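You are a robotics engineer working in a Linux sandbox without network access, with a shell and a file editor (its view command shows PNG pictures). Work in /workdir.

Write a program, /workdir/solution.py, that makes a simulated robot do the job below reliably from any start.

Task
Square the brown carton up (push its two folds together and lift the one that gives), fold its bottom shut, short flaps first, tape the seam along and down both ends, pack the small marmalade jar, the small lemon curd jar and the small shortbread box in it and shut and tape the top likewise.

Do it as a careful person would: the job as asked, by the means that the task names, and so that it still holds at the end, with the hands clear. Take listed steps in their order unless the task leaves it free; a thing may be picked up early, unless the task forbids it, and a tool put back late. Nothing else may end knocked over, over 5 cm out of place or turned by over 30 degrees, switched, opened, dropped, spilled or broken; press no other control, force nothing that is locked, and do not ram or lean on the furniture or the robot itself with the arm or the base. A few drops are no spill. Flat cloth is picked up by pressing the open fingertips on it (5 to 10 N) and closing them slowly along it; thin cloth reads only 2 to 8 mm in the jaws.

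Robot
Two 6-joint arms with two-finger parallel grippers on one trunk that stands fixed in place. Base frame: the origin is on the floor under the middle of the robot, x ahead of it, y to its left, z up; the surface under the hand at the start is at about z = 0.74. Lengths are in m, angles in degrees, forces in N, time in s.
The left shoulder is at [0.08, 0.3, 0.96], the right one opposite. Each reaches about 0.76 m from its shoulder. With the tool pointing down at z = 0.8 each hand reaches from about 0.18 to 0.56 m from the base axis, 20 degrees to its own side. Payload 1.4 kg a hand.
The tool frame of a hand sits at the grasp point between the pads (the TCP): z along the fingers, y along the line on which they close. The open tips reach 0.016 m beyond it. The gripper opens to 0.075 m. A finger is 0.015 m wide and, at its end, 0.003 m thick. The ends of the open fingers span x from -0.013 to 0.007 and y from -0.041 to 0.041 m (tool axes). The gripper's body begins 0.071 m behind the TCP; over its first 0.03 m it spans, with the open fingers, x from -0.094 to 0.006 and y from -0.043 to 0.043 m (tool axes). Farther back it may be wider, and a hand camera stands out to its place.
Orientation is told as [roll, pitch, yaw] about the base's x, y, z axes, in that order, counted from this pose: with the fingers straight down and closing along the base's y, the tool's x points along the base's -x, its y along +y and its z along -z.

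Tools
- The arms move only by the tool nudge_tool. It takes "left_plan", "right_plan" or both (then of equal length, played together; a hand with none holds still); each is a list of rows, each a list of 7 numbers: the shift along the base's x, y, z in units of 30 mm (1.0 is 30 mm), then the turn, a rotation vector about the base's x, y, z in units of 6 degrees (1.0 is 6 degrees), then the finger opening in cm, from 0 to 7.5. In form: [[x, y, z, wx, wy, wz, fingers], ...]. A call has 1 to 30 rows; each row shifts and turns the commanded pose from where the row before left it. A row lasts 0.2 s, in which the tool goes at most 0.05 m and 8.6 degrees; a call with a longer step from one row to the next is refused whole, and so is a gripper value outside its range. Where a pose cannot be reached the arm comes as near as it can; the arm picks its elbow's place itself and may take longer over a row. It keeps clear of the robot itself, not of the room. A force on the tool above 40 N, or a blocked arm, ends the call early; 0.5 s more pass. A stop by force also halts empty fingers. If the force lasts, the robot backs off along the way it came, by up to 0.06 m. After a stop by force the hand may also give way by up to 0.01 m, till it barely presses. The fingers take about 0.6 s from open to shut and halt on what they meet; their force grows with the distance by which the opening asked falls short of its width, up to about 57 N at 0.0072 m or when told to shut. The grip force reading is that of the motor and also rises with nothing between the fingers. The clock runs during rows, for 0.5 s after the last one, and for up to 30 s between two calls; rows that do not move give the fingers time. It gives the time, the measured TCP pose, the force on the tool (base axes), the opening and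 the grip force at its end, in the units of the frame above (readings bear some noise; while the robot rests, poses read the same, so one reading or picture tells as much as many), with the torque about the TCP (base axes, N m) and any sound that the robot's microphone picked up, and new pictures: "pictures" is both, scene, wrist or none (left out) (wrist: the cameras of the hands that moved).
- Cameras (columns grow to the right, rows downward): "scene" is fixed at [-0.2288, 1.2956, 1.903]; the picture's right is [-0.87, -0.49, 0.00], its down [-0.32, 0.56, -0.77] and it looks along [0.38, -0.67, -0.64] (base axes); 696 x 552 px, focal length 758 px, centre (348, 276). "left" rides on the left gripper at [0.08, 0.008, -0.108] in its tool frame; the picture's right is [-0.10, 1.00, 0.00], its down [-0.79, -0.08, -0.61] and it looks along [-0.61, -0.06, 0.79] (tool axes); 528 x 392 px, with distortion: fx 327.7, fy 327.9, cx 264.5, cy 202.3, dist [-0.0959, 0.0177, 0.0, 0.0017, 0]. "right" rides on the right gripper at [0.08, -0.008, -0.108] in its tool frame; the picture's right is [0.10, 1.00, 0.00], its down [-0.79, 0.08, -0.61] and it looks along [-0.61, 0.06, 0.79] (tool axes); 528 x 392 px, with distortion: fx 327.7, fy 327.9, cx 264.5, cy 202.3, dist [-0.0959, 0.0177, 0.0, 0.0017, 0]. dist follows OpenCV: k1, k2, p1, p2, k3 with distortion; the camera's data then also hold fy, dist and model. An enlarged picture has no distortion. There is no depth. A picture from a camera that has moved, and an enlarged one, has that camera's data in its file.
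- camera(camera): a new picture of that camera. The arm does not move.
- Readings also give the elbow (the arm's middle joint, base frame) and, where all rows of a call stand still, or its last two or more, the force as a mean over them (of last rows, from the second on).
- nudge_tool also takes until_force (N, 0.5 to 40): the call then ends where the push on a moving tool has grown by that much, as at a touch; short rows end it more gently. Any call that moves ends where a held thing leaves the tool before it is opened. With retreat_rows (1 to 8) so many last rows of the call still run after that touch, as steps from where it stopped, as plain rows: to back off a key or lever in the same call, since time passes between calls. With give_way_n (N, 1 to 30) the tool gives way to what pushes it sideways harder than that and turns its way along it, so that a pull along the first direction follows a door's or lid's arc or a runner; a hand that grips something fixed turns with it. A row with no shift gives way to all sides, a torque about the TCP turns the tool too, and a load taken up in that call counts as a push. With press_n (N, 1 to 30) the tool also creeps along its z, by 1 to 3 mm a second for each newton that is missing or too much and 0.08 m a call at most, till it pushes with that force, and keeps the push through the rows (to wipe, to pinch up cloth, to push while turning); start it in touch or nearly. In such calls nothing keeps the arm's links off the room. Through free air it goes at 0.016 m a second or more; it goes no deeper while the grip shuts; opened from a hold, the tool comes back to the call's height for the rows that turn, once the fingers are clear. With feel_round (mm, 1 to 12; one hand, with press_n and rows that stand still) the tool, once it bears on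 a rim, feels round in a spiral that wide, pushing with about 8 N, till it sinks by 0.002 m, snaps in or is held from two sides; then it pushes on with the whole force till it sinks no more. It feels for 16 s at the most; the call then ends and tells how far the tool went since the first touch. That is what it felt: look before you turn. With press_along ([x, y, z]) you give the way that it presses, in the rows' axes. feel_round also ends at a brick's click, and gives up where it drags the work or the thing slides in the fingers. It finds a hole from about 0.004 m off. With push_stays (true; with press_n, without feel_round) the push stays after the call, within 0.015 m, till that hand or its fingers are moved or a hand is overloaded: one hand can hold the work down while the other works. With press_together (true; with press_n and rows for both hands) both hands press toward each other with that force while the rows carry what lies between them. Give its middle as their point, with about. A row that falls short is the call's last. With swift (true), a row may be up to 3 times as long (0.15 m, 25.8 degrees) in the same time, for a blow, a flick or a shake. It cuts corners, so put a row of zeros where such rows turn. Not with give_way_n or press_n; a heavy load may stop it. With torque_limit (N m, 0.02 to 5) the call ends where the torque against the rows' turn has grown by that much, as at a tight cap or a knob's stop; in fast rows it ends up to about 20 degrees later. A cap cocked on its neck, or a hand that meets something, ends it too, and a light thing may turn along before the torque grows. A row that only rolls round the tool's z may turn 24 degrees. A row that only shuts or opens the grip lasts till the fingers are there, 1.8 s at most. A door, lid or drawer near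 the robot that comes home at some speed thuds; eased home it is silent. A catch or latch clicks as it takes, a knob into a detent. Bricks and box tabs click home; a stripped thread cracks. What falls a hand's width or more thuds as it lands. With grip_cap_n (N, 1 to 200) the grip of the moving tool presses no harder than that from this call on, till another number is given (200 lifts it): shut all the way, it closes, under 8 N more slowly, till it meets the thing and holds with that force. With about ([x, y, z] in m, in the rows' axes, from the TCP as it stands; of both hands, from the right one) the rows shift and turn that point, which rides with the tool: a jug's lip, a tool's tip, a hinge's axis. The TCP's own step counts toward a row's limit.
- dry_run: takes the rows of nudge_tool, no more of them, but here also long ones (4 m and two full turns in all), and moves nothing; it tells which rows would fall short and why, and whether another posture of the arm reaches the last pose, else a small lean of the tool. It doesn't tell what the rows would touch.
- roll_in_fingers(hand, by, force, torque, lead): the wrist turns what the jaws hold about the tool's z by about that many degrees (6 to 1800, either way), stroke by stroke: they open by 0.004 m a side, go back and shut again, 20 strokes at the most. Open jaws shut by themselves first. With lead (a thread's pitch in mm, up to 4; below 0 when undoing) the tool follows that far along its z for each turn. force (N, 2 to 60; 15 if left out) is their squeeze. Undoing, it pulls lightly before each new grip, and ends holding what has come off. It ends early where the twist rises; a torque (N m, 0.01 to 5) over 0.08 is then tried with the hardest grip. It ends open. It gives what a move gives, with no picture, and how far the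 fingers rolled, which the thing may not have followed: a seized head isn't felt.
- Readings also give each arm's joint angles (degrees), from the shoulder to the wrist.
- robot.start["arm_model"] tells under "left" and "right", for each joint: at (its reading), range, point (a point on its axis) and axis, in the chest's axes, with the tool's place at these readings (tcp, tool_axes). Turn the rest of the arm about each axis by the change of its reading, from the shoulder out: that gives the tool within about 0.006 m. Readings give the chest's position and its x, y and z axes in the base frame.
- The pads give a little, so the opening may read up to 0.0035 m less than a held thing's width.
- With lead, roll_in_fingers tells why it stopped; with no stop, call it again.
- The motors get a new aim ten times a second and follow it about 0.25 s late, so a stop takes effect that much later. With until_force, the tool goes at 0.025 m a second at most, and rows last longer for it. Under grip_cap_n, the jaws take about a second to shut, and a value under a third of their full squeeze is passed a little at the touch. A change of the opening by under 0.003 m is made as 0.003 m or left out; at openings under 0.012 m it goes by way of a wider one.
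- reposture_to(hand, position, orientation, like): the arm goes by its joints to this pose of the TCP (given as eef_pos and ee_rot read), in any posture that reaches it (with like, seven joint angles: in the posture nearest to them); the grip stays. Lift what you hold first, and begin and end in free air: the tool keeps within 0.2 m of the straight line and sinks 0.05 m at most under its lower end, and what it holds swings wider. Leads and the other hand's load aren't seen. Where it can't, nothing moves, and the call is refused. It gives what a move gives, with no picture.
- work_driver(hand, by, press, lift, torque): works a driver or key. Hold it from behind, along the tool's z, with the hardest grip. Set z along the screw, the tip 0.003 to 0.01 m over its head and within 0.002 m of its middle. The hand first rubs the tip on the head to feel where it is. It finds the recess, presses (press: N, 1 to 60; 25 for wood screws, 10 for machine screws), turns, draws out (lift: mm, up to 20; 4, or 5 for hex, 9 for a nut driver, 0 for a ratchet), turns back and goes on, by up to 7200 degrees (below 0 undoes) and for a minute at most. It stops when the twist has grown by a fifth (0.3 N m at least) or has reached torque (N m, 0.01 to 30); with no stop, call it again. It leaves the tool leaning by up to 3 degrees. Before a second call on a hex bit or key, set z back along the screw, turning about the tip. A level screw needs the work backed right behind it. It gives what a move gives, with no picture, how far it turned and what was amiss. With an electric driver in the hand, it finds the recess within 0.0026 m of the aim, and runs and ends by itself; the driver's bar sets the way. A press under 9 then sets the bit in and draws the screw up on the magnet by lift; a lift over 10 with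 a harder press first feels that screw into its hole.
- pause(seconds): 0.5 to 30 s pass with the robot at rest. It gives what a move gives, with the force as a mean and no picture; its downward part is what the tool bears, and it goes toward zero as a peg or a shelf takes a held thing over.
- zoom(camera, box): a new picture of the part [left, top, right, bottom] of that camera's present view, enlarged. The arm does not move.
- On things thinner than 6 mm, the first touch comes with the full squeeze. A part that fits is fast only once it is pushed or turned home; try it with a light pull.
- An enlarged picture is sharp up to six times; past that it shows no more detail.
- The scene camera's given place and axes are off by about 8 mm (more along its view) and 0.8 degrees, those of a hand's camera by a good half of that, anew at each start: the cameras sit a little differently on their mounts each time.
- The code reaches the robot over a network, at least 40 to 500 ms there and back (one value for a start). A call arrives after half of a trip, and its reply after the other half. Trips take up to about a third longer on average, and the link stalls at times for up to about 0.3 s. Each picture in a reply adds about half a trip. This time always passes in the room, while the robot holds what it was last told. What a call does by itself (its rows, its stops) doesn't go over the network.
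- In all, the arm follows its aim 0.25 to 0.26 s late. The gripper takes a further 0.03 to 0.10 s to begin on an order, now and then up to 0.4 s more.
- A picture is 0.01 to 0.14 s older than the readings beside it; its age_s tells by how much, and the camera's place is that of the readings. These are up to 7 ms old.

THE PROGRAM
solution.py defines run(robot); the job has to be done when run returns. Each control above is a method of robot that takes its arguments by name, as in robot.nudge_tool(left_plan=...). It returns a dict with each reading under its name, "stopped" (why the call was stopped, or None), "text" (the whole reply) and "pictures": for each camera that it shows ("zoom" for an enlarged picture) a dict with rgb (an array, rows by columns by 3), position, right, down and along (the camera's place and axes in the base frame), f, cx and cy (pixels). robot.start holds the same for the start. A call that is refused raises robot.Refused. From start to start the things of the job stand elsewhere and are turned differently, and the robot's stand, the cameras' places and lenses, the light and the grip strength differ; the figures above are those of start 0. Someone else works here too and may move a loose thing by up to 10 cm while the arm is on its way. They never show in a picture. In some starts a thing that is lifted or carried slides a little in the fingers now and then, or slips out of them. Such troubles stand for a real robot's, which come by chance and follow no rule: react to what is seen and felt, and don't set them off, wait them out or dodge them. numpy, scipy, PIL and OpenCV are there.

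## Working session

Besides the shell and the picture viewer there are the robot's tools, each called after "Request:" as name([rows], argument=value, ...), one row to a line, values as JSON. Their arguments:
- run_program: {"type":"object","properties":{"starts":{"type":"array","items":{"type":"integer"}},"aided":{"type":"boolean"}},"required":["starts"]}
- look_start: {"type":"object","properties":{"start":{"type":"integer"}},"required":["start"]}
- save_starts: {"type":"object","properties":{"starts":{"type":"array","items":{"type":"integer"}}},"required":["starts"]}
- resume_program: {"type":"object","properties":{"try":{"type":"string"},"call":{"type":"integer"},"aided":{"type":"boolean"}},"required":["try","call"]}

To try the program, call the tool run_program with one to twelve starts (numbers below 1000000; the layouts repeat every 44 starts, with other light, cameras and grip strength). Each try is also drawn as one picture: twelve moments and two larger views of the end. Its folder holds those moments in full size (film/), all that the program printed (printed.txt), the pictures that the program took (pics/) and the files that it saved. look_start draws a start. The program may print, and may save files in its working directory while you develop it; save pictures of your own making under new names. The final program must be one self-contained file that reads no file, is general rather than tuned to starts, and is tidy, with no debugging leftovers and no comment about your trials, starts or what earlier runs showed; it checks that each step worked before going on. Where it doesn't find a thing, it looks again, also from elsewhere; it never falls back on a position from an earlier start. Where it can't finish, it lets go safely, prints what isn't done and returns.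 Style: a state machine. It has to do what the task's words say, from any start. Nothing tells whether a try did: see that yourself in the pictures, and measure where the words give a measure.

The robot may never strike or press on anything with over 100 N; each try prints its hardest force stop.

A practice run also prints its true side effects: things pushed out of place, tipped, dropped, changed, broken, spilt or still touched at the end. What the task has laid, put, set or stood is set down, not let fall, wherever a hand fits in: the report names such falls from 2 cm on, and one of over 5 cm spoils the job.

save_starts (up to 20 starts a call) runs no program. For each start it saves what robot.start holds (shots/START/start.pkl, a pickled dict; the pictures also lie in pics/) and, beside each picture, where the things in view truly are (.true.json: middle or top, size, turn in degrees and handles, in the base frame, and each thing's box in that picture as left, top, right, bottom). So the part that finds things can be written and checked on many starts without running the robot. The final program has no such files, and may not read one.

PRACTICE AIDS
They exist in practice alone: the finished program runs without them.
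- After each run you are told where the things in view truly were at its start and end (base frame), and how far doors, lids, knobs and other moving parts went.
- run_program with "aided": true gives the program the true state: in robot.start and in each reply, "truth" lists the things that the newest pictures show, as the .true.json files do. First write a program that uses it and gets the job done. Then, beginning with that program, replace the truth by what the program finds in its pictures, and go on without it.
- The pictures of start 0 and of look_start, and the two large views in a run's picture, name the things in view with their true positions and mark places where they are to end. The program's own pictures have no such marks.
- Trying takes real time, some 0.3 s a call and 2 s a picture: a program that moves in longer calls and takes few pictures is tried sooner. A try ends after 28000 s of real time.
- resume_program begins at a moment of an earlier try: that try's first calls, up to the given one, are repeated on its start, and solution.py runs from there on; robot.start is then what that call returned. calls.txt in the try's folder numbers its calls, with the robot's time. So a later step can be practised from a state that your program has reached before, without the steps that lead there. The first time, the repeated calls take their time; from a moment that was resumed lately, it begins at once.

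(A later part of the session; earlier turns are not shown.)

```bash
cd /workdir && cat fin/g_job.py | sed -n '1,330p'
```

```text
# ---------------------------------------------------------------- the job

REST = {h: pose(vec(0.27, 0.40 * SIDE[h], 0.97), leaning(heading(20 * SIDE[h]), 0)) for h in HANDS}
FOLDING_TURN, TAPING_TURN = -85.0, -70.0
LEAST_ROOM, MOST_LEAFLET_SHIFT = 0.505, 0.037
TRIES_PER_STATE, MOST_STRIPS, MOST_STEPS = 5, 4, 130


class Job(Bench):
    """A state machine. Each state does one step and checks it; `next_state` picks the following one from what is then known."""

    def __init__(self, robot):
        super().__init__(robot)
        self.setbacks = collections.Counter()
        self.spot = self.gun_home = self.leaflet_home = self.pinch_frame = None
        self.unsure, self.slipped = False, []

    def run(self):
        for _ in range(MOST_STEPS):
            state = self.next_state()
            if state is None:
                break
            try:
                state()
                self.setbacks[state.__name__] = 0
            except (Trouble, self.robot.Refused) as trouble:
                print(f"{state.__name__}: {trouble}")
                self.setbacks[state.__name__] += 1
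                self.let_go(["right"] if state == self.take_gun else HANDS)
                if self.setbacks[state.__name__] >= TRIES_PER_STATE:
                    break
        self.let_go()
        print("Not done: " + "; ".join(self.undone()) if self.undone() else "Done.")

    def next_state(self):
        box = self.box
        if self.spot is None:
            return self.survey
        if self.slipped:
            return self.find_slipped
        if self.unsure:
            return self.take_stock
        if box is None:
            if any(map(self.in_the_way, self.items)) or not self.gun_is_ready():
                return self.make_room
            if self.spot < LEAST_ROOM and self.leaflet_shift() < MOST_LEAFLET_SHIFT - 0.009:
                return self.push_leaflet
            return self.square_up if self.near(self.flat_place(), self.squaring_place(), 0.025, 7) else self.drag_flat
        if box.lying:
            return self.stand_up
        if box.depth == LOW and len(self.packed) < len(self.items):
            return self.pack if self.near(box.place, self.folding_place(), 0.04, 15) else self.bring_back
        if box.sealed:
            if box.depth == LOW:
                return None if self.gun_is_home() else self.return_gun
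            return self.roll_over if self.near(box.place, self.steering_goal(), 0.025, 11) else self.steer
        if all(box.taped.values()):
            return self.inspect_seam
        if self.holding["right"] is self.gun:
            return self.tape
        if self.holding["left"] == "seam":
            return self.take_gun
        if min(box.flaps["front"], box.flaps["back"]) > 75:
            return self.take_gun if self.near(box.place, self.steering_goal(), 0.025, 10) else self.steer
        if box.flaps["left"] < 35:
            return self.fold_left
        if box.flaps["left"] < 75 and max(box.flaps["front"], box.flaps["back"]) < 20:
            return self.crease_left
        return self.fold_long if self.holding["left"] == "flap" else self.fold_right

    def undone(self):
        box = self.box
        bottom, taped = box is not None and box.depth == LOW, box is not None and box.sealed
        steps = [("square the carton up", box is not None), ("shut and tape the bottom", bottom or taped)]
        steps += [(f"pack the {thing.name}", thing in self.packed) for thing in self.items]
        steps += [("shut and tape the top", bottom and taped), ("put the tape gun back", self.gun_is_home())]
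        return [step for step, done in steps if not done]

    # Where the work is done. All of it moves nearer where the leaflet stands close.

    def near(self, place, goal, distance, angle):
        return norm(place[:2] - goal[:2]) < distance and abs(wrap(place[2] - goal[2])) < angle

    def flat_place(self):
        return vec(*self.flat.pose[:2, 3], azimuth(self.flat.pose[:3, 0]))

    def squaring_place(self):
        return vec(min(0.415, self.spot - 0.135), 0.0, -90)

    def folding_place(self):
        return vec(min(0.37, self.spot - 0.11), 0.0, FOLDING_TURN)

    def taping_place(self):
        return vec(min(0.385, self.spot - 0.118), -0.05, TAPING_TURN)

    def steering_goal(self):
        return vec(min(0.38, self.spot - 0.11), 0.0, -92) if self.box.sealed else self.taping_place()

    def work_zone(self):
        """The part of the table that the carton and the hands need."""
        x = self.folding_place()[0]
        blocks = [block(on_table(x, 0), (-0.3, -0.26, -0.1), (0.18, 0.31, 0.3))]
        if self.box is None:
            now, goal = self.flat_place(), self.squaring_place()
            for share in np.linspace(0, 1, 9):
                blocks.append(block(on_table(*(now + share * wrap(goal - now))), (-0.2, -0.14, -0.1), (0.2, 0.14, 0.3)))
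        return blocks

    def in_the_way(self, thing):
        return (distance_to(self.work_zone(), apply(thing.pose, thing.balls[:, :3])) - thing.balls[:, 3]).min() < 0

    def gun_is_home(self):
        return self.gun_home is None or (apart(self.gun.pose, self.gun_home)[0] < 0.035 and apart(self.gun.pose, self.gun_home)[1] < 20)

    # Getting ready

    def survey(self):
        """Look the table over, calibrate the arms by the pictures, and find everything."""
        views = self.survey_views(vec(0.01, -0.01, 0.012) * self.setbacks["survey"])
        calibrate(self.arms, views)
        for arm in self.arms.values():
            arm.goal = arm.place(self.last)
            arm.q = arm.joints(arm.goal)
        self.find_table(views)
        for thing in (self.flat, self.leaflet, self.gun, *self.items):
            if not self.search(thing, views):
                raise Trouble(f"the {thing.name} is not seen")
        self.orient_flat(views)
        self.travel(**REST)
        self.spot, self.leaflet_home = self.free_reach(), self.leaflet.pose

    def free_reach(self):
        """How far ahead the middle of the table is free."""
        foot = apply(self.leaflet.pose, [(0, y, 0) for y in np.linspace(-0.21, 0.21, 22)])
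        return (foot[:, 0] + 1.5 * np.maximum(np.abs(foot[:, 1] + 0.02) - 0.12, 0)).min()

    def leaflet_shift(self):
        return apply(inv(self.leaflet_home), self.leaflet.pose[:3, 3])[0]

    def push_leaflet(self):
        """Slide the leaflet back by its foot, not so far as to put it out of its place."""
        frame, blocks = self.leaflet.pose, self.obstacles(self.leaflet)
        way = min(MOST_LEAFLET_SHIFT - self.leaflet_shift(), LEAST_ROOM + 0.02 - self.spot)

        def finger(hand, side, ahead, height=0.024):
            return frame @ tip(vec(ahead + 0.008, side * SIDE[hand], height), leaning(heading(-20 * SIDE[hand]), 30))

        sides = {h: max((0.12, 0.15, 0.09, 0.18), key=lambda side: min(0.02, self.room(h, finger(h, side, -0.015), blocks, 0))) for h in HANDS}
        self.travel(grip=0, settle=0.003, **{h: finger(h, sides[h], -0.015) for h in HANDS})
        self.move(step=0.006, **{h: finger(h, sides[h], way) for h in HANDS})
        self.move(**{h: finger(h, sides[h], way - 0.03, 0.05) for h in HANDS})
        self.leaflet.pose = shifted(frame, frame[:3, 0] * way)
        self.spot = self.free_reach()
        self.find(self.leaflet, self.look(self.leaflet.pose[:3, 3], HANDS), HANDS)
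        self.spot = self.free_reach()
        if apply(inv(frame), self.leaflet.pose[:3, 3])[0] < way / 3:
            raise Trouble("the leaflet does not slide")

    def plan_item(self, thing, blocks, must_be_handy=False):
        """Move an item well clear of the blocks and the other things, if possible to where it can be taken with the fingers upright."""
        def cost(T):
            reach = norm((T[:3, 3] - shoulder(thing.hand)) * LEVEL)
            return apart(T, thing.pose)[0] + 5 * max(0, reach - 0.45) + 0.05 * (T[:3, 0] @ outward(thing.hand, T[:3, 3]))

        def places():
            return self.free_places(thing, blocks + grown(self.obstacles(thing)[:-2], 0.025), range(0, 360, 30), cost)

        grips, rolls = [item_grip(thing, pitch) for pitch in range(-20, 51, 10)], (0, 12, -12, 24, -24) if thing.period > 90 else (0,)
        return self.plan_shift(thing, grips, places, self.packing_grip(thing) if must_be_handy else None, rolls)

    def plan_gun(self, grips, next_grip, blocks):
        """Move the gun clear of the blocks to where it can be taken with the next grip, and as near as can be to the hand's own side."""
        def cost(T):
            return apart(T, on_table(0.36, -0.42))[0] + abs(T[1, 0]) / 20 + (0.1 * abs(T[:3, 0] @ outward("right", T[:3, 3])) if regrip else 0)

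        def places():
            return self.free_places(self.gun, blocks + grown(self.obstacles(self.gun)[:-2], 0.015), range(0, 360, 10), cost)

        regrip = next_grip is not grips[0]
        return self.plan_shift(self.gun, grips, places, next_grip)

    def gun_is_ready(self):
        return self.gun_home is not None and not self.in_the_way(self.gun) and self.takes(self.gun, [TAPING_GRIP])

    def make_room(self):
        """Move one thing out of the work's way. The gun changes its grip as it goes: for that it has to lie sideways to the arm."""
        def plans():
            if not self.gun_is_ready():
                yield self.plan_gun([TAPING_GRIP], TAPING_GRIP, zone)
                yield self.plan_gun(CARRYING_GRIPS, TAPING_GRIP, zone)
                yield not self.takes(self.gun, [TAPING_GRIP]) and self.plan_gun(CARRYING_GRIPS, TAPING_GRIP, [])
            for thing in sorted(filter(self.in_the_way, self.items), key=lambda t: t.pose[0, 3]):
                yield self.plan_item(thing, zone)
            for blocks in (zone, []):
                yield self.plan_item(self.items[0], blocks + grown(self.items[0].blocks() + self.gun.blocks(), 0.04))

        zone = self.work_zone()
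        self.shift(plans())

    def lift(self, thing, *way):
        super().lift(thing, *way)
        if thing is self.gun and self.gun_home is None:
            self.gun_home = thing.pose

    def drag_flat(self):
        """Slide the flat carton, under a fingertip of each hand, toward where it can be squared up."""
        self.see_flat()
        now, goal, blocks = self.flat_place(), self.squaring_place(), self.obstacles(self.flat)
        if any(map(self.in_the_way, self.items)):
            return
        turn = wrap(goal[2] - now[2])
        if abs(turn) > 50:
            goal, turn = vec(min(0.37, self.spot - 0.225), 0, 0), math.copysign(min(60, abs(turn) - 20), turn)
        shares = np.linspace(0, 1, 3 + int(abs(turn) / 12))
        paths = {}
        for hand in HANDS:
            s = SIDE[hand]
            tips = [vec(*(now + t * (goal - now))[:2], TABLE + 0.011) + s * 0.092 * heading(90 + (t - 0.5) * turn) for t in shares]
            options = [[tip(p, leaning(heading(-s * bearing), slant)) for p in tips] for bearing in (50, 70, 90, 110) for slant in (25, 35)]
            paths[hand] = max(options, key=lambda path: min(min(self.room(hand, T, blocks, 0), joint_margin(hand, T) / 400) for T in path))

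        def sliding(path):
            return [(B, 2.4 * unit(B[:3, 3] - A[:3, 3] + 1e-6) - EZ * 8) for A, B in zip(path, path[1:])] + [(path[-1], -EZ * 8)]

        self.travel(grip=0, **{h: shifted(p[0], EZ * 0.03) for h, p in paths.items()})
        self.move(step=0.012, **{h: [p[0], (p[0], -EZ * 8)] for h, p in paths.items()})
        self.move(step=0.012, **{h: sliding(p) for h, p in paths.items()})
        self.move(**{h: [p[-1], shifted(p[-1], EZ * 0.04)] for h, p in paths.items()})
        self.flat.pose = on_table(*goal[:2], now[2] + turn)
        self.see_flat()

    # Squaring up

    def square_up(self):
        """Stop the left fold with one hand, push the right fold at it with the other, and lift the right fold as it gives."""
        self.see_flat()
        if not self.near(self.flat_place(), self.squaring_place(), 0.035, 9):
            return
        frame = self.flat.pose

        def move(step=0.012, **paths):
            self.move(step=step, **{h: placed(frame, p) for h, p in paths.items()})

        def tip_at(hand):
            return tip_of(inv(frame) @ self.at(hand))

        stop, pusher = tip(vec(-0.182, 0, 0), aim(lean(EX, 48), -EY)), tip(vec(0.19, 0, 0), aim(lean(-EX, 35), -EY))
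        self.travel(grip=0, settle=0.003, left=frame @ shifted(stop, EZ * 0.025), right=frame @ shifted(pusher, EZ * 0.025))
        move(0.008, left=shifted(stop, -EZ * 0.008), right=shifted(pusher, -EZ * 0.008))
        stop, pusher = shifted(stop, EZ * tip_at("left")[2]), shifted(pusher, EZ * (tip_at("right")[2] + 0.005))
        move(left=(stop, -EZ * 8), right=pusher)
        move(0.006, right=shifted(pusher, -EX * 0.036))
        pusher = shifted(pusher, EX * (tip_at("right")[0] - 0.184) - EZ * 0.002)
        self.move(grip=0.8, rest=3, right=frame @ pusher)
        move(right=(pusher, -EZ * 4))
        move(left=(stop, EX * 3 - EZ * 8), right=(shifted(pusher, -EX * 0.004), -EX * 9 - EZ * 2))
        pusher = shifted(pusher, EX * (tip_at("right")[0] - tip_of(pusher)[0] + 0.002))

        def raised(angle, along=0.0, down=0.0):
            fold = 0.14 * vec(cos(angle), 0, sin(angle))
            return shifted(pusher, fold - vec(0.14, 0, 0.005)), -unit(fold + 0.2 * EX) * along - EZ * down

        move(left=(stop, EX * 21 - EZ * 8), right=(pusher, -EX * 25 - EZ * 2))
        move(0.006, right=raised(12, 25))
        move(0.008, left=[(stop, EX * push - EZ * 8) for push in (10, 6)], right=[raised(20, 14), raised(30, 9)])
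        move(left=(stop, EX * 3 - EZ * 8), right=[raised(40, 7), *(raised(angle, 6) for angle in (50, 60, 70, 80)), raised(88, down=6)])
        move(0.03, left=[shifted(stop, vec(-0.02, 0, 0.02)), shifted(stop, vec(-0.1, 0, 0.13))])
        move(right=[raised(angle, down=6) for angle in (98, 105, 113, 120, 128, 135)])
        move(right=[raised(125, down=3), raised(115, down=2), raised(105), shifted(raised(95)[0], EZ * 0.005), shifted(raised(80)[0], EZ * 0.05)])
        self.box = Box((*apply(frame, (-0.057, -0.0455, 0))[:2], self.flat_place()[2]), TALL, True, 10)
        self.take_stock()

    def stand_up(self):
        """Take the lying carton by its upper flap and stand it on the table, that end up."""
        box = self.box
        along, slant, tilts = ((0.045, 42, ((28, 0.02, 22), (26, 0, 20), (17, 0, 13), (8, 0, 6), (0, 0, 0))) if box.depth == TALL else
                               (0.03, 25, ((52, 0.012, 42), (40, 0.008, 30), (36, 0, 27), (24, 0, 18), (12, 0, 9), (0, 0, 0))))
        frame = box.back_frame()

        def reaching(cramp, off=vec(0.01, -0.005, 0.048)):
            return frame @ shifted(pinching(along, 0.045, slant, -22 - 8 * cramp), off - EY * (0.003 + 0.004 * cramp))

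        cramp = self.cramp(lambda amount: [("right", reaching(amount))])
        T = reaching(cramp, 0 * EZ)
        self.travel(grip=6, settle=0.003, right=reaching(cramp))
        self.move(step=0.015, right=T)
        self.pinch("right")
        box.lying, box.place = False, self.folding_place()
        goal = box.frame()
        edge = apply(goal, (0, -SHORT, -box.depth))
        path = [shifted(turned(goal, edge, goal[:3, 0], tilt), EZ * height) @ pinching(along, 0.045, slant, own - tilt) for tilt, height, own in tilts]
        lifted = [shifted(T, EZ * 0.03)] + [pose(T[:3, 3] + EZ * 0.1, frame[:3, :3] @ pinching(along, 0, slant, -48)[:3, :3])] * (box.depth == TALL)
        self.move(step=0.02, right=lifted + path[:-4])
        self.move(step=0.012, right=path[-4:])
        self.settle(["right"], 0.003, 1)
        if box.depth == TALL:
            self.plant()
        else:
            self.move(right=(self.goal("right"), -EZ * 4))
            self.unpinch("right")
        self.see_box()

    # Folding the flaps

    def pinch(self, hand):
        if not 0.001 < self.fingers(hand, 0) < 0.006:
            self.fingers(hand, 5)
            raise Trouble(f"the {hand} hand has not got the flap")
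        self.holding[hand] = "flap"

    def unpinch(self, hand, opening=6):
        self.move(loose=True, **{hand: self.goal(hand)})
        self.fingers(hand, opening)
        self.holding[hand] = None

    def plant(self):
        """Press the held carton down and draw it a little nearer, so that its front wall bears on the table too."""
        T, across = self.goal("right"), self.box.frame()[:3, 1]
        self.move(step=0.003, right=[(T, -EZ * 7), (shifted(T, -across * 0.006), -across * 2 - EZ * 7)])

    def lean_out(self, hand):
        """Lean the held back flap outward, so that the short flaps pass its edges. Drawing the packed carton leans it in."""
        frame = self.box.frame()
        self.move(step=0.004, **{hand: (turned(self.at(hand), apply(frame, EY * SHORT), frame[:3, 0], -8), -EZ * 4)})

    def hold_back_flap(self):
        """Pinch the back flap with the right hand and draw the carton to where its flaps are folded."""
        box, hold = self.box, pinching(0.045, 0.045, 42, 0)
```

```bash
cd /workdir && cat fin/g_job.py | sed -n '331,660p'
```

```text
        T = box.back_frame() @ pinching(0.045, 0.045, 42, box.flaps["back"])
        self.travel(grip=6, settle=0.003, right=shifted(T, -0.06 * T[:3, 2]))
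        self.move(step=0.02, right=T)
        self.pinch("right")
        box.place, box.flaps["back"] = self.folding_place(), 0.0
        self.move(step=0.012, deg=3, right=[(box.frame() @ hold, -EZ * 2), (box.frame() @ hold, -EZ * 4)])

    def bring_back(self):
        self.hold_back_flap()
        self.unpinch("right")
        self.see_box()

    def fold_left(self):
        """With the right hand holding the back flap, fold the left one in. A push far from the held wall would only shear the tube."""
        box = self.box
        if not self.holding["right"]:
            self.hold_back_flap()
            if box.depth == TALL:
                self.plant()
            else:
                self.lean_out("right")
            self.see_box()
        frame = box.back_frame()
        along = (0.052 if box.depth == TALL else 0.035) + (0, 0.006, -0.008, 0.003, -0.004)[self.setbacks["fold_left"]]

        def finger(angle, force=0.0, gap=0.0):
            return placed(frame, on_short_flap("left", angle, force, gap, along))

        self.travel(grip=0, settle=0.002, left=finger(0, gap=0.02)[0])
        box.place, box.skew = vec(*frame[:2, 3], box.place[2]), 0.0
        self.move(step=0.01, left=[finger(angle, min(4, angle / 5)) for angle in (0, 15, 30, 45, 60, 75, 90, 100)])
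        self.move(left=[finger(75, gap=0.01), shifted(finger(50, gap=0.02)[0], frame[:3, :3] @ vec(-0.06, 0, 0.02))])
        box.flaps["left"] = 53.0
        self.unpinch("right")
        self.see_box()
        if box.flaps["left"] < 35:
            raise Trouble("the left flap has not folded")

    def crease_left(self):
        """Squeeze the left flap right round against its wall, so that it springs back no further than level."""
        box, frame = self.box, self.box.frame()
        first = min(box.flaps["left"] - 3, 60)
        above, _, opening = creasing(first, aside=EZ * 0.03)
        self.travel(grip=opening, settle=0.003, left=frame @ above)
        self.move(step=0.012, left=placed(frame, [creasing(first), creasing(70, 2), *(creasing(angle, 3) for angle in (90, 105, 120, 135))]))
        self.move(step=0.004, rest=2, loose=True, left=placed(frame, [creasing(150, 1), creasing(160), creasing(172)]))
        self.move(step=0.02, loose=True, left=placed(frame, [*map(creasing, (150, 130, 105)), creasing(80, aside=EZ * 0.01), creasing(80, aside=vec(-0.02, 0, 0.045))]))
        box.flaps["left"] = 90.0
        self.see_box()
        if box.flaps["left"] < 75:
            raise Trouble("the left flap springs back")

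    def fold_right(self):
        """With the left hand holding the back flap, fold the right flap in and trap it under the back flap."""
        box = self.box
        frame, first = box.back_frame(), box.flaps["back"] if box.flaps["back"] > 12 else 0.0

        def held(angle, down=5.0):
            return pinching(-0.085, 0.05, 74, angle), -EZ * down

        T = frame @ held(first)[0]
        self.travel(grip=5, settle=0.003, left=shifted(T, -0.06 * T[:3, 2]))
        self.move(step=0.02, left=T)
        self.pinch("left")
        if box.flaps["right"] < 75 or first < 25:
            box.place = self.folding_place() if not self.near(box.place, self.folding_place(), 0.02, 8) else vec(*frame[:2, 3], box.place[2])
            frame = box.frame()
            self.move(step=0.012, deg=3, left=placed(frame, [held(0, 2), held(0, 4)]))
            if box.depth == LOW:
                self.lean_out("left")
            box.flaps["back"] = 0.0
            self.see_box()
            seen, first = box.frame(), max(0.0, box.flaps["right"] - 10)
            self.travel(grip=0, settle=0.003, right=seen @ on_short_flap("right", first, gap=0.02)[0])
            self.move(step=0.015, right=placed(seen, [on_short_flap("right", a, min(a / 15, 2 + a / 35)) for a in np.linspace(first, 100, 8)]))
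            self.move(step=0.012, left=placed(frame, [held(angle) for angle in (15, 30, 44)]))
            self.move(right=[shifted(self.goal("right"), seen[:3, :3] @ way) for way in (vec(0, -0.015, 0.03), vec(0.01, -0.015, 0.085), vec(0.07, -0.08, 0.09))])
        box.place, box.flaps["back"], box.flaps["right"] = self.taping_place(), 40.0, 88.0
        self.pinch_frame = box.frame()
        self.move(step=0.01, deg=3, left=placed(self.pinch_frame, [held(44, 2.5), held(44)]))
        self.see_box()
        if box.flaps["right"] < 60 or box.flaps["back"] < 20:
            raise Trouble("the right flap is not held down")

    def fold_long(self):
        """Fold the front flap down with the right hand, then the back flap with the left, which ends up holding both."""
        box, frame = self.box, self.box.frame()
        first = max(0.0, box.flaps["front"] - 8)
        self.travel(grip=0, settle=0.003, right=frame @ on_front_flap(first, gap=0.02)[0])
        pushes = placed(frame, [on_front_flap(a, np.interp(a, (0, 15, 30, 75, 90), (0, 3, 5, 8, 11))) for a in np.linspace(first, 90, 7)])
        hold, across = self.goal("left"), frame[:3, 1]

        def braced(T, push):
            force = -0.8 * across * (push @ across)
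            return hold, np.r_[force - EZ * 7, np.cross((tip_of(T) - tip_of(hold)) * LEVEL, force)]

        self.move(step=0.012, left=[braced(*push) for push in pushes], right=pushes)
        if abs(self.miss("right")[2]) > 0.014:
            raise Trouble("the front flap does not go down")
        eased_off = self.pinch_frame @ pinching(-0.085, 0.05, 74, 25)
        self.move(step=0.012, left=(eased_off, -EZ))
        self.unpinch("left", 3)
        self.move(left=shifted(eased_off, -0.055 * eased_off[:3, 2]))
        box.flaps.update(front=90.0, back=25.0)
        self.travel(grip=4.6, left=frame @ shifted(across_seam(22, gap=0.015), EZ * 0.02))
        self.move(left=frame @ across_seam(22, gap=0.01))
        self.settle(["left"], 0.003, 1)
        front = self.goal("right")
        left = [(across_seam(angle, -10), pushing("back", angle) * force) for angle, force in ((22, 0), (32, 2), (45, 5), (60, 7), (75, 9))]
        left += [(across_seam(90, -8), vec(0, -2, -11)), (across_seam(90), -EZ * 16)]
        right = [(front, across * force - EZ * 10) for force in (0, 0, 2, 3, 2)] + [(front, -EZ * 8)]
        self.move(step=0.012, left=placed(frame, left), right=right)
        if abs(self.miss("left")[2]) > 0.014:
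            raise Trouble("the back flap does not go down")
        self.move(right=[front, shifted(front, EZ * 0.03), shifted(front, frame[:3, :3] @ vec(0.07, -0.03, 0.05))])
        self.move(deg=3, left=(frame @ across_seam(90, slant=35), -EZ * 15))
        box.flaps["back"], self.holding["left"] = 90.0, "seam"
        self.see_box()
        if min(box.flaps["front"], box.flaps["back"]) < 70:
            raise Trouble("the long flaps are not both down")

    # Taping

    def take_gun(self):
        """Pick the gun up and bring its roller near the carton's right end."""
        box, gun = self.box, self.gun
        if not self.takes(gun, [TAPING_GRIP]):
            return self.make_room()
        self.lift(gun, *self.takes(gun, [TAPING_GRIP])[0])
        self.move(right=eased("right", shifted(self.goal("right"), EZ * 0.08)))
        if not self.holding["left"]:
            self.see_box()
            T = box.frame() @ tip(vec(-0.075, 0, 0.004), leaning(EX, 30))
            self.travel(grip=4.6, left=shifted(T, EZ * 0.025))
            self.move(step=0.01, left=[(T, -EZ * 2), (T, -EZ * 14)])
            self.holding["left"] = "seam"
        self.travel(right=box.frame() @ taping(-0.17, -0.03, 5)[0])
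        self.check_held(gun)

    def tape(self):
        """Lay a strip up the right end and along the seam while the left hand holds the carton, and cut it beyond the left end."""
        box, gun = self.box, self.gun
        frame, hold, press = box.frame(), self.goal("left"), 10 + 2 * min(2, self.setbacks["tape"] + box.strips // 2)

        def roll(stations, braces=(), step=0.006, rest=0):
            holder = {"left": [(hold, frame[:3, 0] * force - EZ * 14) for force in braces]} if braces else {}
            self.move(step=step, rest=rest, right=placed(frame, stations), **holder)
            return apply(inv(frame) @ self.at("right") @ inv(TAPING_GRIP), ROLLER) * vec(-1, 1, 1) - EZ * 0.002

        roll([taping(-0.14, -0.052, 5)], step=0.015)
        self.settle(["right"])
        self.heard = ""
        wall = roll([taping(-0.116, -0.052, 5), taping(-0.112, -0.052, 5, 7)], (0, 3.5), rest=1)[0]
        if not -0.135 < wall < -0.09:
            raise Trouble("the roller does not meet the carton's end")
        roll([taping(wall - 0.003, -0.01, 8, 7), taping(wall - 0.003, 0.012, 12, 4), taping(wall + 0.012, 0.028, 15, 1), taping(wall + 0.03, 0.028, 20)], (3.5, 2, 0))
        end_taped = "rip" in self.heard
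        top = min(roll([taping(wall + 0.03, 0.012, 22), taping(wall + 0.03, 0.012, 22, 1, 6)])[2], 0.03)
        if min(top, roll([taping(wall + 0.035, top, 23, 1, press), taping(wall + 0.055, top, 30, 1, press)])[2]) < -0.01:
            raise Trouble("the roller is not on the carton's top")
        self.move(step=0.04, deg=8, left=[hold, *(shifted(hold, frame[:3, :3] @ way) for way in (vec(-0.03, 0, 0.02), vec(-0.16, 0, 0.06)))])
        self.holding["left"] = None
        self.travel(left=REST["left"])
        self.heard = ""
        roll([taping(wall + 0.11, top, 40, 0, press), taping(wall + 0.215, top, 45, 0, press), taping(wall + 0.235, top, 45), taping(wall + 0.255, top - 0.03, 45)], step=0.008)
        seam_taped = "rip" in self.heard
        for slant in (25, 10, -5, -20):
            if "snap" not in self.heard:
                roll([taping(wall + 0.255, top - 0.03, slant)], step=0.03)
        box.taped["right"], box.strips = end_taped and seam_taped, box.strips + seam_taped
        if box.taped["right"] and not box.taped["left"]:
            box.swap_ends()
        self.unsure = not all(box.taped.values())
        roll([taping(0.165, 0, 15), taping(0.16, 0.07, 15), taping(-0.1, 0.09, 15)], step=0.04)
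        self.set_down(gun, gun.pose)
        if not (end_taped and seam_taped):
            raise Trouble("the tape has not taken on the carton's " + ("top" if end_taped else "end"))

    def inspect_seam(self):
        """See that the strips cover the whole seam. If they do not, another one is laid."""
        box = self.box
        if box.bare_length(self.see_box()) > 0.02 and box.strips < MOST_STRIPS:
            box.taped["right"] = False
            raise Trouble("a part of the seam is bare")
        box.sealed = True

    def steer(self):
        """Turn and shift the shut carton by two opposite corners, as far toward its goal as one stroke goes."""
        box, goal = self.box, self.steering_goal()
        if box.sealed and abs(wrap(goal[2] - box.place[2])) > 90:
            box.swap_ends()
        turn = (goal[2] - box.place[2] + 120) % 360 - 120
        way, options = math.copysign(1, turn), []
        for diagonal, bearing in ((-9.6, box.place[2] + 45), (9.6, box.place[2] - 45)):
            bearing = 90 + wrap(bearing - 90, 180)
            stroke = way * np.clip(47 - way * (bearing - 90), 0, abs(turn))
            options.append((abs(stroke) - 100 * (abs(bearing - 90) > 55) - abs(bearing - 90) / 99, diagonal, bearing, stroke))
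        _, diagonal, bearing, stroke = max(options)
        tall = box.depth == TALL
        end = vec(*(goal[:2] if stroke == turn else (min(0.345 if tall else 0.37, self.spot - 0.145), 0)), box.place[2] + stroke)

        def stations(hand, share, gap, cramp, height=-0.038, force=0.0):
            at = bearing + share * stroke
            foot = vec(*(box.place + share * (end - box.place))[:2], TABLE)
            return shifted(round_corner(hand, at, diagonal, box.depth + height, gap, cramp), foot), -SIDE[hand] * force * heading(at + diagonal)

        force, shares = 2.5 if tall else 4.0, np.linspace(0, 1, 3 + int(abs(stroke) / 12))
        cramp = self.cramp(lambda amount: [(h, stations(h, share, 0.018, amount)[0]) for h in HANDS for share in (0, 1)])
        self.travel(grip=6, **{h: stations(h, 0, 0.02, cramp, 0.02)[0] for h in HANDS})
        self.move(**{h: stations(h, 0, 0.016, cramp) for h in HANDS})
        self.move(step=0.01, rest=1, loose=True, **{h: [stations(h, 0, 0, cramp, force=push) for push in (0, force)] for h in HANDS})
        self.move(step=0.02, deg=7, loose=True, **{h: [stations(h, share, 0, cramp, force=force) for share in shares[1:]] for h in HANDS})
        self.move(step=0.02, loose=True, **{h: [stations(h, 1, 0.003, cramp), stations(h, 1, 0.016, cramp), stations(h, 1, 0.02, cramp, 0.02)] for h in HANDS})
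        box.place = end
        self.see_box()

    def roll_over(self):
        """Clamp the carton between both hands and roll it away onto its back wall."""
        box = self.box
        end = vec(min(0.41, self.spot - 0.105), 0, box.place[2])

        def stations(hand, angle, cramp, gap=0.0, back=0.0, force=0.0):
            foot = on_table(*(box.place + (end - box.place) * angle / 90))
            return placed(foot, (on_end_corner(hand, angle, gap, back, cramp), SIDE[hand] * EX * force))

        cramp = self.cramp(lambda amount: [(h, stations(h, 0, amount, 0.016, 0.008)[0]) for h in HANDS])
        self.travel(grip=6, settle=0.004, **{h: stations(h, 0, cramp, 0.016, 0.008)[0] for h in HANDS})
        self.move(step=0.01, rest=1, loose=True, **{h: [stations(h, 0, cramp, force=push) for push in (0, 8)] for h in HANDS})
        self.move(step=0.015, deg=5, loose=True, **{h: [stations(h, angle, cramp, force=8) for angle in (10, 22, 35, 45, 60, 75, 90)] for h in HANDS})
        self.move(step=0.02, deg=8, loose=True, **{h: [stations(h, 90, cramp, *off) for off in ((0.002, 0), (0.012, 0.012), (0.025, 0.05))] for h in HANDS})
        taped, self.box = box, Box((*apply(on_table(*end), -0.0125 * EY)[:2], end[2]), LOW, True)
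        views = self.see_box()
        if taped.match(views)[0] > agreement(views, self.box.shape(self.box.numbers()))[0]:
            self.box = taped
            raise Trouble("the carton has not rolled over")

    # Packing

    def packing_grip(self, thing):
        return item_grip(thing, 0 if thing.period > 90 else 10)

    def pack(self):
        """Put the next item in, first fetching it nearer if it cannot be taken with the fingers upright."""
        box, thing = self.box, next(t for t in self.items if t not in self.packed)
        hand, grip = thing.hand, self.packing_grip(thing)
        ways = self.takes(thing, [grip])
        if not ways:
            return self.shift([self.plan_item(thing, [], True)])
        self.lift(thing, *ways[0])
        self.see_box()
        places = placed(on_table(*box.place), packing_way(thing, len(self.packed) - 1))
        path = [eased(hand, T @ grip) for T in places]
        self.travel(settle=0.003, **{hand: path[0]})
        self.check_held(thing)
        self.move(step=0.015, **{hand: path[1:-1]})
        self.check_held(thing)
        self.move(step=0.008, loose=True, **{hand: path[-1]})
        if self.miss(hand)[2] > 0.015:
            self.move(step=0.015, **{hand: path[-2::-1]})
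            raise Trouble(f"the {thing.name} does not reach the carton's bottom")
        self.release(thing, 6.1)
        self.packed.append(thing)
        above = eased(hand, shifted(path[0], box.frame()[:3, 1] * 0.04 * (hand == "left")))
        self.move(step=0.025, loose=True, **{hand: [shifted(path[-1], places[-1][:3, 2] * 0.04), path[1], path[0], (above, 0 * EZ, 7.5)]})
        self.see_box()

    # Ending

    def return_gun(self):
        """Put the gun back where it lay, changing the grip on the way, and see that it is there."""
        homes = [shifted(self.gun_home, vec(x, y, 0)) for y in (0, -0.012, 0.012, -0.024) for x in (0, -0.015, 0.015)]
        self.shift([self.plan_shift(self.gun, CARRYING_GRIPS, homes.copy) or self.plan_gun([TAPING_GRIP], CARRYING_GRIPS[0], [])])
        self.find(self.gun, self.look(self.gun.pose[:3, 3], ["right"], (65, 55)), ["right"])

    def take_stock(self):
        """See afresh how the carton lies."""
        self.unsure = False
        if self.box is not None and self.box.lying and self.box.depth == TALL:
            views = self.look(self.box.middle(), HANDS)
            T, share = self.flat.refine(views, self.flat.pose)
            if share > 0.6 and agreement(views, [(apply(T, self.flat.parts[0][0]), "card")])[0] > self.box.match(views)[0]:
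                self.flat.pose, self.box = T, None
                raise Trouble("the carton is still flat")
        if self.box is not None:
            self.see_box()

    def find_slipped(self):
        """Find what has slipped from the fingers. What left them over the open carton and is nowhere on the table lies in the carton."""
        thing = self.slipped[0]
        try:
            self.find(thing, self.look(thing.pose[:3, 3], [thing.hand], (50,)), [thing.hand])
        except Trouble:
            if thing is self.gun or self.box is None or norm(thing.pose[:2, 3] - self.box.place[:2]) > 0.12:
                raise
            self.packed.append(thing)
        self.slipped.remove(thing)

    def let_go(self, hands=HANDS):
        """Set down what the hands carry, open them and take them clear."""
        self.unsure = self.box is not None
        for hand in hands[::-1]:
            for action in (self.put_by, self.put_by, self.withdraw, self.rise, self.withdraw):
                try:
                    action(hand)
                except (Trouble, self.robot.Refused):
                    continue
                if action == self.withdraw:
                    break

    def put_by(self, hand):
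        thing = self.holding[hand]
        if isinstance(thing, Thing):
            if self.still_held(thing):
                self.rise(hand)
                return self.set_down(thing, thing.pose)
            thing.pose = on_table(*(self.at(hand) @ inv(self.grip_on))[:2, 3], azimuth(thing.pose[:3, 0]))
            self.slipped.append(thing)
            self.arms[hand].carry()
        if thing:
            self.unpinch(hand)

    def rise(self, hand):
        self.move(loose=True, **{hand: eased(hand, shifted(self.goal(hand), EZ * 0.07))})

    def withdraw(self, hand):
        self.travel(**{hand: REST[hand]})


def run(robot):
    Job(robot).run()
```

```bash
cd /workdir && cat fin/f_bench.py fin/dev.py
```

```text
# ---------------------------------------------------------------- the bench: what is where, looking, taking and setting down


class Bench(Mover):
    """The arms together with what is known of the table and the things on it."""

    def __init__(self, robot):
        super().__init__(robot)
        self.flat, self.leaflet, self.gun = flat_carton(), leaflet(), tape_gun()
        self.items = [shortbread(), jar("lemon curd jar", "curd", "yellow"), jar("marmalade jar", "marmalade", "orange")]
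        self.edges, self.box, self.packed = None, None, []
        self.holding, self.grip_on, self.grip_width = dict.fromkeys(HANDS), None, 0.0

    def free_hands(self):
        return [h for h in HANDS if not self.holding[h]]

    def loose_things(self):
        things = [self.leaflet, self.gun, *self.items] + [self.flat] * (self.box is None)
        return [t for t in things if t.pose is not None and t not in self.packed and t not in self.holding.values()]

    def obstacles(self, without=None):
        """The things on the table, and room for a wall beyond each of its sides."""
        blocks = [b for t in self.loose_things() + [self.box] if t not in (None, without) for b in t.blocks()]
        if self.edges is not None:
            right, left = self.edges[:, 1]
            blocks += [block(np.eye(4), (0.1, y - 0.2, 0), (1.2, y + 0.2, 2)) for y in (right - 0.27, left + 0.27)]
        return blocks

    def on_top(self, points, margin):
        return ((points[..., :2] > self.edges[0] + margin) & (points[..., :2] < self.edges[1] - margin)).all(-1)

    def room(self, hand, T, blocks, opening=0.075, margin=4):
        """The least gap between the arm, with its tool at T, and the trunk or the blocks; -1 where it cannot get there."""
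        if joint_margin(hand, T) < margin:
            return -1.0
        centres, radii = arm_balls(hand, solve_arm(hand, T), opening)
        return (distance_to(TRUNK + blocks, centres) - radii).min()

    def cramp(self, poses):
        """The least amount by which the wrists have to be drawn in for poses(amount) to stay off the trunk."""
        return next((amount for amount in (0, 0.5, 1, 1.5) if all(self.room(h, T, [], 0.06, 0) > -0.002 for h, T in poses(amount))), 2)

    # Looking

    def view(self, hand):
        return View(self.arms[hand], self.arms[OTHER[hand]], self.robot.camera(camera=hand)["pictures"][hand])

    def vantage(self, hand, target, rises, other):
        """A pose from which this hand's camera has a good view of the target, clear of the other arm's balls."""
        blocks = self.obstacles()
        for rise, distance, turn in itertools.product((*rises, 45, 35), (0.43, 0.39, 0.35), (0, -15, 15, -30, 30, -45)):
            T = gaze(target - lean(rot(EZ, turn * SIDE[hand]) @ outward(hand, target), 90 - rise) * distance, target)
            if self.room(hand, T, blocks, margin=6) > 0.03:
                balls = arm_balls(hand, solve_arm(hand, T), 0.075)
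                if other is None or between_balls(balls, other).min() > 0.04:
                    return T, balls
        raise Trouble(f"the {hand} hand finds no place to look from")

    def look(self, target, hands, rises=(45, 55)):
        goals, other = {}, self.arms[OTHER[hands[0]]].balls() if len(hands) == 1 else None
        for hand in sorted(hands, key=lambda h: target[1] * -SIDE[h]):
            goals[hand], other = self.vantage(hand, target, rises, other)
        if any(apart(T, self.goal(h))[0] > 0.02 or self.arms[h].grip < 7.5 for h, T in goals.items()):
            self.travel(grip=7.5, **goals)
        return [self.view(h) for h in hands]

    def survey_views(self, shift=0 * EZ):
        views = []
        for pair in zip(SURVEY, SURVEY[::-1]):
            mirrored = [(h, vec(1, SIDE[h], 1), *entry) for h, entry in zip(HANDS, pair) if not self.holding[h]]
            goals = {h: gaze((camera + shift) * m, vec(*target, TABLE + 0.02) * m, roll * m[1]) for h, m, camera, target, roll in mirrored}
            try:
                self.travel(grip=7.5, **goals)
            except Trouble:
                continue
            views += [self.view(h) for h in goals]
        return views

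    def find_table(self, views):
        for arm in self.arms.values():
            middle = GRID[60:120, 80:240] + EZ * TABLE
            hues = np.vstack([v.sample(v.hues(), middle)[v.sample(v.free, middle) > 0] for v in views if v.arm is arm])
            arm.tint = arm.tint + np.median(hues[np.abs(hues).max(1) < 0.15], 0)
        top = cv2.morphologyEx(np.uint8(from_above(views, "table", 0) > 0), cv2.MORPH_OPEN, np.ones((5, 5)))
        _, patches, sizes, _ = cv2.connectedComponentsWithStats(top)
        places = GRID[(sizes[patches, cv2.CC_STAT_AREA] > 2000) & (top > 0)]
        if len(places) < 6000:
            raise Trouble("the table is not seen")
        self.edges = np.percentile(places[:, :2], (0.4, 99.6), axis=0)

    def search(self, thing, views, within=9.0):
        """Look for a thing in these pictures, on the table and away from the others. Tells whether it is there."""
        allowed = self.on_top(GRID, 0.1 if thing is self.leaflet else 0.04) & (distance_to(self.obstacles(thing), GRID + EZ * (TABLE + 0.005)) > 0.012)
        if thing.pose is not None:
            allowed &= norm(GRID - thing.pose[:3, 3] * LEVEL, axis=-1) < within
        T, share = thing.search(views, allowed, 42 if thing is self.leaflet else thing.period // 2)
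        if share < thing.least_share or not self.on_top(T[:3, 3], 0.015):
            return False
        alike = [T @ pose(0 * EZ, rot(EZ, turn)) for turn in range(0, 360, thing.period)]
        thing.pose = T if thing.pose is None else min(alike, key=lambda U: apart(U, thing.pose)[1])
        return True

    def find(self, thing, views, hands):
        """Find a thing where it should be, else near there, else anywhere from other places."""
        T, share = thing.refine(views, thing.pose)
        if share > thing.least_share + 0.1 and apart(T, thing.pose)[0] < 0.025:
            thing.pose = T
        elif not (self.search(thing, self.look(thing.pose[:3, 3], hands, (65, 55)), 0.2) or self.search(thing, self.survey_views())):
            raise Trouble(f"the {thing.name} is not seen")

    def orient_flat(self, views):
        """Tell the flat carton's ends apart by the dark slits between the flaps of its upper layer."""
        def darkness(T):
            patch = apply(T, [[(x, y, 0.011) for x in np.arange(-0.045, -0.014, 0.001)] for y in np.r_[-0.11:-0.05:0.004, 0.054:0.114:0.004]])
            lines = np.vstack([v.sample(v.rgb[..., 0], patch)[v.sample(v.free, patch).min(1) > 0] for v in views] + [np.ones((1, 31))])
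            return (1 - lines.min(1) / np.median(lines, 1)).mean()

        self.flat.pose = max((self.flat.pose @ pose(0 * EZ, rot(EZ, turn)) for turn in (0, 180)), key=darkness)

    def see_flat(self):
        self.find(self.flat, self.look(self.flat.pose[:3, 3], HANDS, (50,)), HANDS)

    def see_box(self):
        """Find the squared carton with the free hands' cameras; where it is not as expected, try other places and postures."""
        box, hands = self.box, self.free_hands()
        expected = box.numbers()
        views = self.look(box.middle(), hands)
        score = box.match(views)
        if score[1] < 0.75 or norm(box.place[:2] - expected[:2]) > 0.04:
            views += self.look(box.middle(), hands, (60, 33))
            found = []
            for box.lying, turn in itertools.product((box.lying, not box.lying), range(0, 360, 45)):
                numbers, score = fit(views, box.shape, expected + turn * np.eye(8)[2], (0.04, 0.04, 15, 0, 0, 0, 0, 0))
                found.append((score[0] * (1 - abs(wrap(numbers[2] - expected[2])) / 6000), box.lying, numbers))
            _, box.lying, numbers = max(found, key=lambda entry: entry[0])
            box.take(numbers)
            score = box.match(views)
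        if score[1] < 0.6:
            box.take(expected)
            raise Trouble("the carton is not seen")
        return views

    # Taking and setting down

    def free_places(self, thing, blocks, turns, cost):
        """Poses in which the thing lies on the table clear of the blocks, the cheapest first."""
        x, y, turn = (a.ravel() for a in np.meshgrid(np.arange(0.2, 0.7, 0.02), np.arange(-0.1, 0.64, 0.02) * SIDE[thing.hand], turns))
        places = pose(np.column_stack([x, y, x * 0 + TABLE]), rot(EZ, turn))
        centres = thing.balls[:, :3] @ places[:, :3, :3].transpose(0, 2, 1) + places[:, None, :3, 3]
        fits = (self.on_top(centres, 0.03) & (centres[..., 0] > 0.21)).all(1)
        fits[fits] = (distance_to(blocks, centres[fits]) - thing.balls[:, 3]).min(1) > 0.01
        return sorted(places[fits], key=cost)

    def takes(self, thing, grips, rolls=(0,)):
        """The ways to take a thing: the turn of its pose that is meant, the grip that it ends in, and that grip as it is first made."""
        hand, blocks, ways = thing.hand, self.obstacles(thing), []
        for roll, grip, turn in itertools.product(rolls, grips, range(0, 360, thing.period)):
            first = turned(grip, grip[:3, 3], EX, roll)
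            T = thing.pose @ pose(0 * EZ, rot(EZ, turn)) @ first
            room = min(self.room(hand, U, blocks) for U in (T, self.hover(hand, T)))
            if room > 0.002:
                ways.append((abs(roll) + abs(grip[0, 2]) * 40 + abs(solve_arm(hand, T)[5]) / 9 + max(0, 0.02 - room) * 2000, turn, grip, first))
        return [way[1:] for way in sorted(ways, key=lambda way: way[0])]

    def hover(self, hand, T, distance=0.09):
        return eased(hand, shifted(T, unit(EZ - T[:3, 2]) * distance))

    def lift(self, thing, turn, grip, first):
        """Take a thing, after a last look at it from just above, and lift it off the table."""
        hand, arm, turn = thing.hand, self.arms[thing.hand], pose(0 * EZ, rot(EZ, turn))
        self.travel(grip=7.5, **{hand: self.hover(hand, thing.pose @ turn @ first)})
        planned = thing.pose
        self.find(thing, [self.view(hand)], [hand])
        if apart(planned, thing.pose)[0] > 0.025 or abs(wrap(azimuth(planned[:3, 0]) - azimuth(thing.pose[:3, 0]))) > 12:
            raise Trouble(f"the {thing.name} has been moved")
        T = thing.pose @ turn @ first
        if apart(self.goal(hand), T)[0] > 0.12:
            self.travel(**{hand: self.hover(hand, T)})
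        self.move(step=0.02, **{hand: [self.hover(hand, T, 0.035), T]})
        self.settle([hand], 0.0025)
        self.grip_width = self.fingers(hand, 0, 200 if thing is self.gun else 30)
        if not thing.widths[0] < self.grip_width < thing.widths[1]:
            self.fingers(hand, 7.5)
            raise Trouble(f"the {thing.name} is not held right")
        self.holding[hand], self.grip_on = thing, grip
        balls = np.column_stack([apply(inv(grip), thing.balls[:, :3]), thing.balls[:, 3]])
        arm.carry([balls], thing.weight, apply(inv(grip), (-0.02 * (thing is self.gun), 0, 0.03)), apply(inv(grip), ROLLER * (thing is self.gun)))
        self.move(step=0.02, **{hand: eased(hand, shifted(T, EZ * 0.035))})

    def still_held(self, thing):
        return abs(self.width(thing.hand) - self.grip_width) < 0.008

    def check_held(self, thing):
        if not self.still_held(thing):
            raise Trouble(f"the {thing.name} has slipped")

    def release(self, thing, opening=7.5):
        """Let the table or the carton take the weight, then open the fingers."""
        hand = thing.hand
        self.arms[hand].carry()
        self.move(loose=True, **{hand: (self.goal(hand), -EZ * 2)})
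        self.fingers(hand, opening)
        self.holding[hand] = None

    def set_down(self, thing, place):
        hand, T = thing.hand, place @ self.grip_on
        self.travel(**{hand: eased(hand, shifted(T, EZ * 0.03))})
        thing.pose = place
        self.check_held(thing)
        self.move(step=0.01, loose=True, **{hand: shifted(T, EZ * 0.002)})
        self.release(thing)
        self.move(loose=True, **{hand: self.hover(hand, T, 0.06)})

    def plan_shift(self, thing, grips, places, next_grip=None, rolls=(0,)):
        """A way to take a thing, with the first of the places that the hand can serve and where it can take it with the next grip."""
        hand, blocks, ways = thing.hand, self.obstacles(thing), self.takes(thing, grips, rolls)[:6]
        for place, way in itertools.product(places() if ways else (), ways):
            if all(self.room(hand, place @ grip, blocks, margin=7) > 0.012 for grip in (way[1], way[1] if next_grip is None else next_grip)):
                return thing, way, place

    def shift(self, plans):
        """Carry out the first of the plans that came to something."""
        for thing, way, place in filter(None, plans):
            self.lift(thing, *way)
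            return self.set_down(thing, place)
        raise Trouble("there is no room to move what has to be moved")

# ---- dev only
import json, pickle, faulthandler, time, glob, sys, traceback, copy, os
np.set_printoptions(precision=3, suppress=True, linewidth=200)
_t0 = time.time(); _log = open("log.txt", "w"); cv2.setNumThreads(1)
def log(*a):
    _log.write(" ".join(str(x) for x in a) + "\n"); _log.flush()
def save(name, obj): pickle.dump(obj, open(name + ".pkl", "wb"))
def mm(v): return np.round(np.asarray(v) * 1000).astype(int).tolist()
LIMIT, MAX_TROUBLE, UNTIL, RESUME, VERBOSE = 4500, 7, None, None, False
def _reg(cls): sys.modules.setdefault("sol", type(sys)("sol")); setattr(sys.modules["sol"], cls.__name__, cls); cls.__module__ = "sol"
for _c in (Arm, Thing, Box, View): _reg(_c)
class Counting:
    def __init__(s, robot): s.r, s.calls, s.start, s.Refused = robot, 0, robot.start, robot.Refused
    def __getattr__(s, k):
        f = getattr(s.r, k)
        def g(*a, **kw):
            s.calls += 1
            r = f(*a, **kw); s.on(r)
            return r
        return g
def _who():
    f = sys._getframe(2); out = []
    for _ in range(9):
        if f is None: break
        if f.f_code.co_name not in ("send", "move", "run", "<dictcomp>", "<listcomp>", "roll"): out.append(f"{f.f_code.co_name}:{f.f_lineno}")
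        f = f.f_back
    return "<".join(out[:2])
class Stop(BaseException): pass
class Dev(Job):
    k = 0; cur = None; nview = 0
    def __init__(s, robot):
        s.truth = {}; s.shots = []; s.sounds = []; s.joint_log = []; s.fresh = set(); super().__init__(robot); robot.on = s.on
    def on(s, reply):
        s.sounds += re.findall(r"heard:.*", reply.get("text", ""))
        for t in reply.get("truth") or []:
            n = t["name"].replace("brown ", "").replace("small ", ""); s.truth[n] = t; s.fresh.add(n)
    def send(s, orders, *a, **k):
        s.fresh = set(); s.sounds = []
        try: super().send(orders, *a, **k)
        finally:
            r = s.last; heard = [x[6:46] for x in s.sounds]
            if r["stopped"] or "reach" in r["text"] or "short" in r["text"] or "body" in r["text"]: log("   TEXT", " | ".join(l for l in r["text"].split("\n") if not re.match(r"(left|right|chest|clock)[_ :]", l))[:500])
            for h in orders:
                A = s.arms[h]
                s.joint_log.append(dict(c=s.robot.calls, h=h, who=_who(), q=A.q, told=A.told, read=read_pose(r, h), way=A.way, lag=A.lag.copy(), bias=A.bias.copy(), trim=A.trim.copy(), run=A.run, push=A.push, load=A.load, offset=A.offset, joints=r.get(h + "_joint angles"), n=len(orders[h]), f=r[h + "_ft_force"], stop=r["stopped"]))
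            log(f"   c{s.robot.calls} t{r['clock']:.0f}", _who(), *[f"{h[0].upper()}{mm(s.miss(h))} a{apart(s.at(h), s.goal(h))[1]:.0f} f{np.round(r[h + '_ft_force']).astype(int).tolist()} w{s.width(h) * 1000:.0f}" for h in orders], *heard, r["stopped"] or "")
    def view(s, hand):
        v = super().view(hand); v.n = s.robot.calls; s.shots.append((v.n, hand, v.pose, v.lens, v.q, np.packbits(v.free), v.arm.tint))
        return v
    def true_box(s):
        T = s.truth
        if "carton" not in T: return "no truth"
        c, b = vec(*T["carton"]["centre"]), vec(*T.get("carton back wall", T["carton"])["centre"]); m = (b + c) / 2
        end = "bottom" if s.box is None or s.box.depth == TALL else "top"
        fl = {n[0]: T[k]["now"] for n in ("left", "right", "front", "back") for k in [f"carton {n} {end} flap"] if k in T and k in s.fresh}
        return f"true M{mm(m)} yaw {T['carton']['yaw']} tilt {T['carton'].get('tilt')} wall {T.get('carton left wall', {}).get('now')} {fl}" + ("" if {"carton", "carton back wall"} <= s.fresh else " STALE")
    def see_box(s):
        b = s.box; e = b.numbers(); t = time.time(); match = Box.match; scores = []
        def m(bb, v): r = match(bb, v); scores.append(round(r[1], 2)); return r
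        Box.match = m
        try: 
            v = super().see_box(); s.box_views = [x.n for x in v]
            if b.strips: log("  BARE", b.strips, b.bare_length(v), [b.bare_length([x]) for x in v])
            return v
        finally:
            Box.match = match
            log(f"  BOX c{s.robot.calls} exp{mm(e[:2])}{e[2:].round().astype(int).tolist()} est{mm(b.place[:2])}{b.numbers()[2:].round().astype(int).tolist()} {'lying' if b.lying else ''} sc{scores} {time.time() - t:.0f}s |", s.true_box())
            save(f"box_{s.robot.calls}", dict(exp=e, box=b, truth=s.truth))
    def find(s, thing, views, hands):
        was = thing.pose
        try: super().find(thing, views, hands)
        finally:
            t = s.truth.get({"tape gun": "red tape gun"}.get(thing.name, thing.name), {})
            log(f"  FIND c{s.robot.calls}", thing.name, mm(was[:2, 3]), "->", mm(thing.pose[:2, 3]), round(azimuth(thing.pose[:3, 0])), "share", round(thing.refine(views, thing.pose)[1], 2), "| true", mm(t.get("centre", [0])), t.get("yaw"), t.get("tilt"))
    def next_state(s):
        st = super().next_state(); name = st and st.__name__
        state = {k: v for k, v in s.__dict__.items() if k not in ("robot", "last", "shots", "joint_log")}
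        save(f"st_{s.robot.calls}", state); save("shots", s.shots); save("joints", s.joint_log)
        log(f"== c{s.robot.calls} t{s.last['clock']:.0f} real{time.time() - _t0:.0f}", name)
        s.cur = name
        if UNTIL and UNTIL(s, name): raise Stop
        return st
    def let_go(s, *a):
        if sys.exc_info()[0]:
            log("!! TROUBLE", s.cur, sys.exc_info()[1], [f"{f.name}:{f.lineno}" for f in traceback.extract_tb(sys.exc_info()[2])][1:5])
            s.before += 1
            if s.before >= MAX_TROUBLE: raise Stop
        super().let_go(*a)
def run(robot):
    faulthandler.dump_traceback_later(LIMIT, exit=True)
    J = Dev(Counting(robot))
    if RESUME:
        J.__dict__.update(pickle.load(open(f"/workdir/runs/{RESUME[0]}/st_{RESUME[1]}.pkl", "rb"))); J.robot.calls = RESUME[1]
    J.before = 0
    try: J.run()
    except Stop: print("stopped in", J.cur)
    except Exception: log(traceback.format_exc()); print(traceback.format_exc()[-600:])
    save("shots", J.shots); log("== end", round(time.time() - _t0))
```

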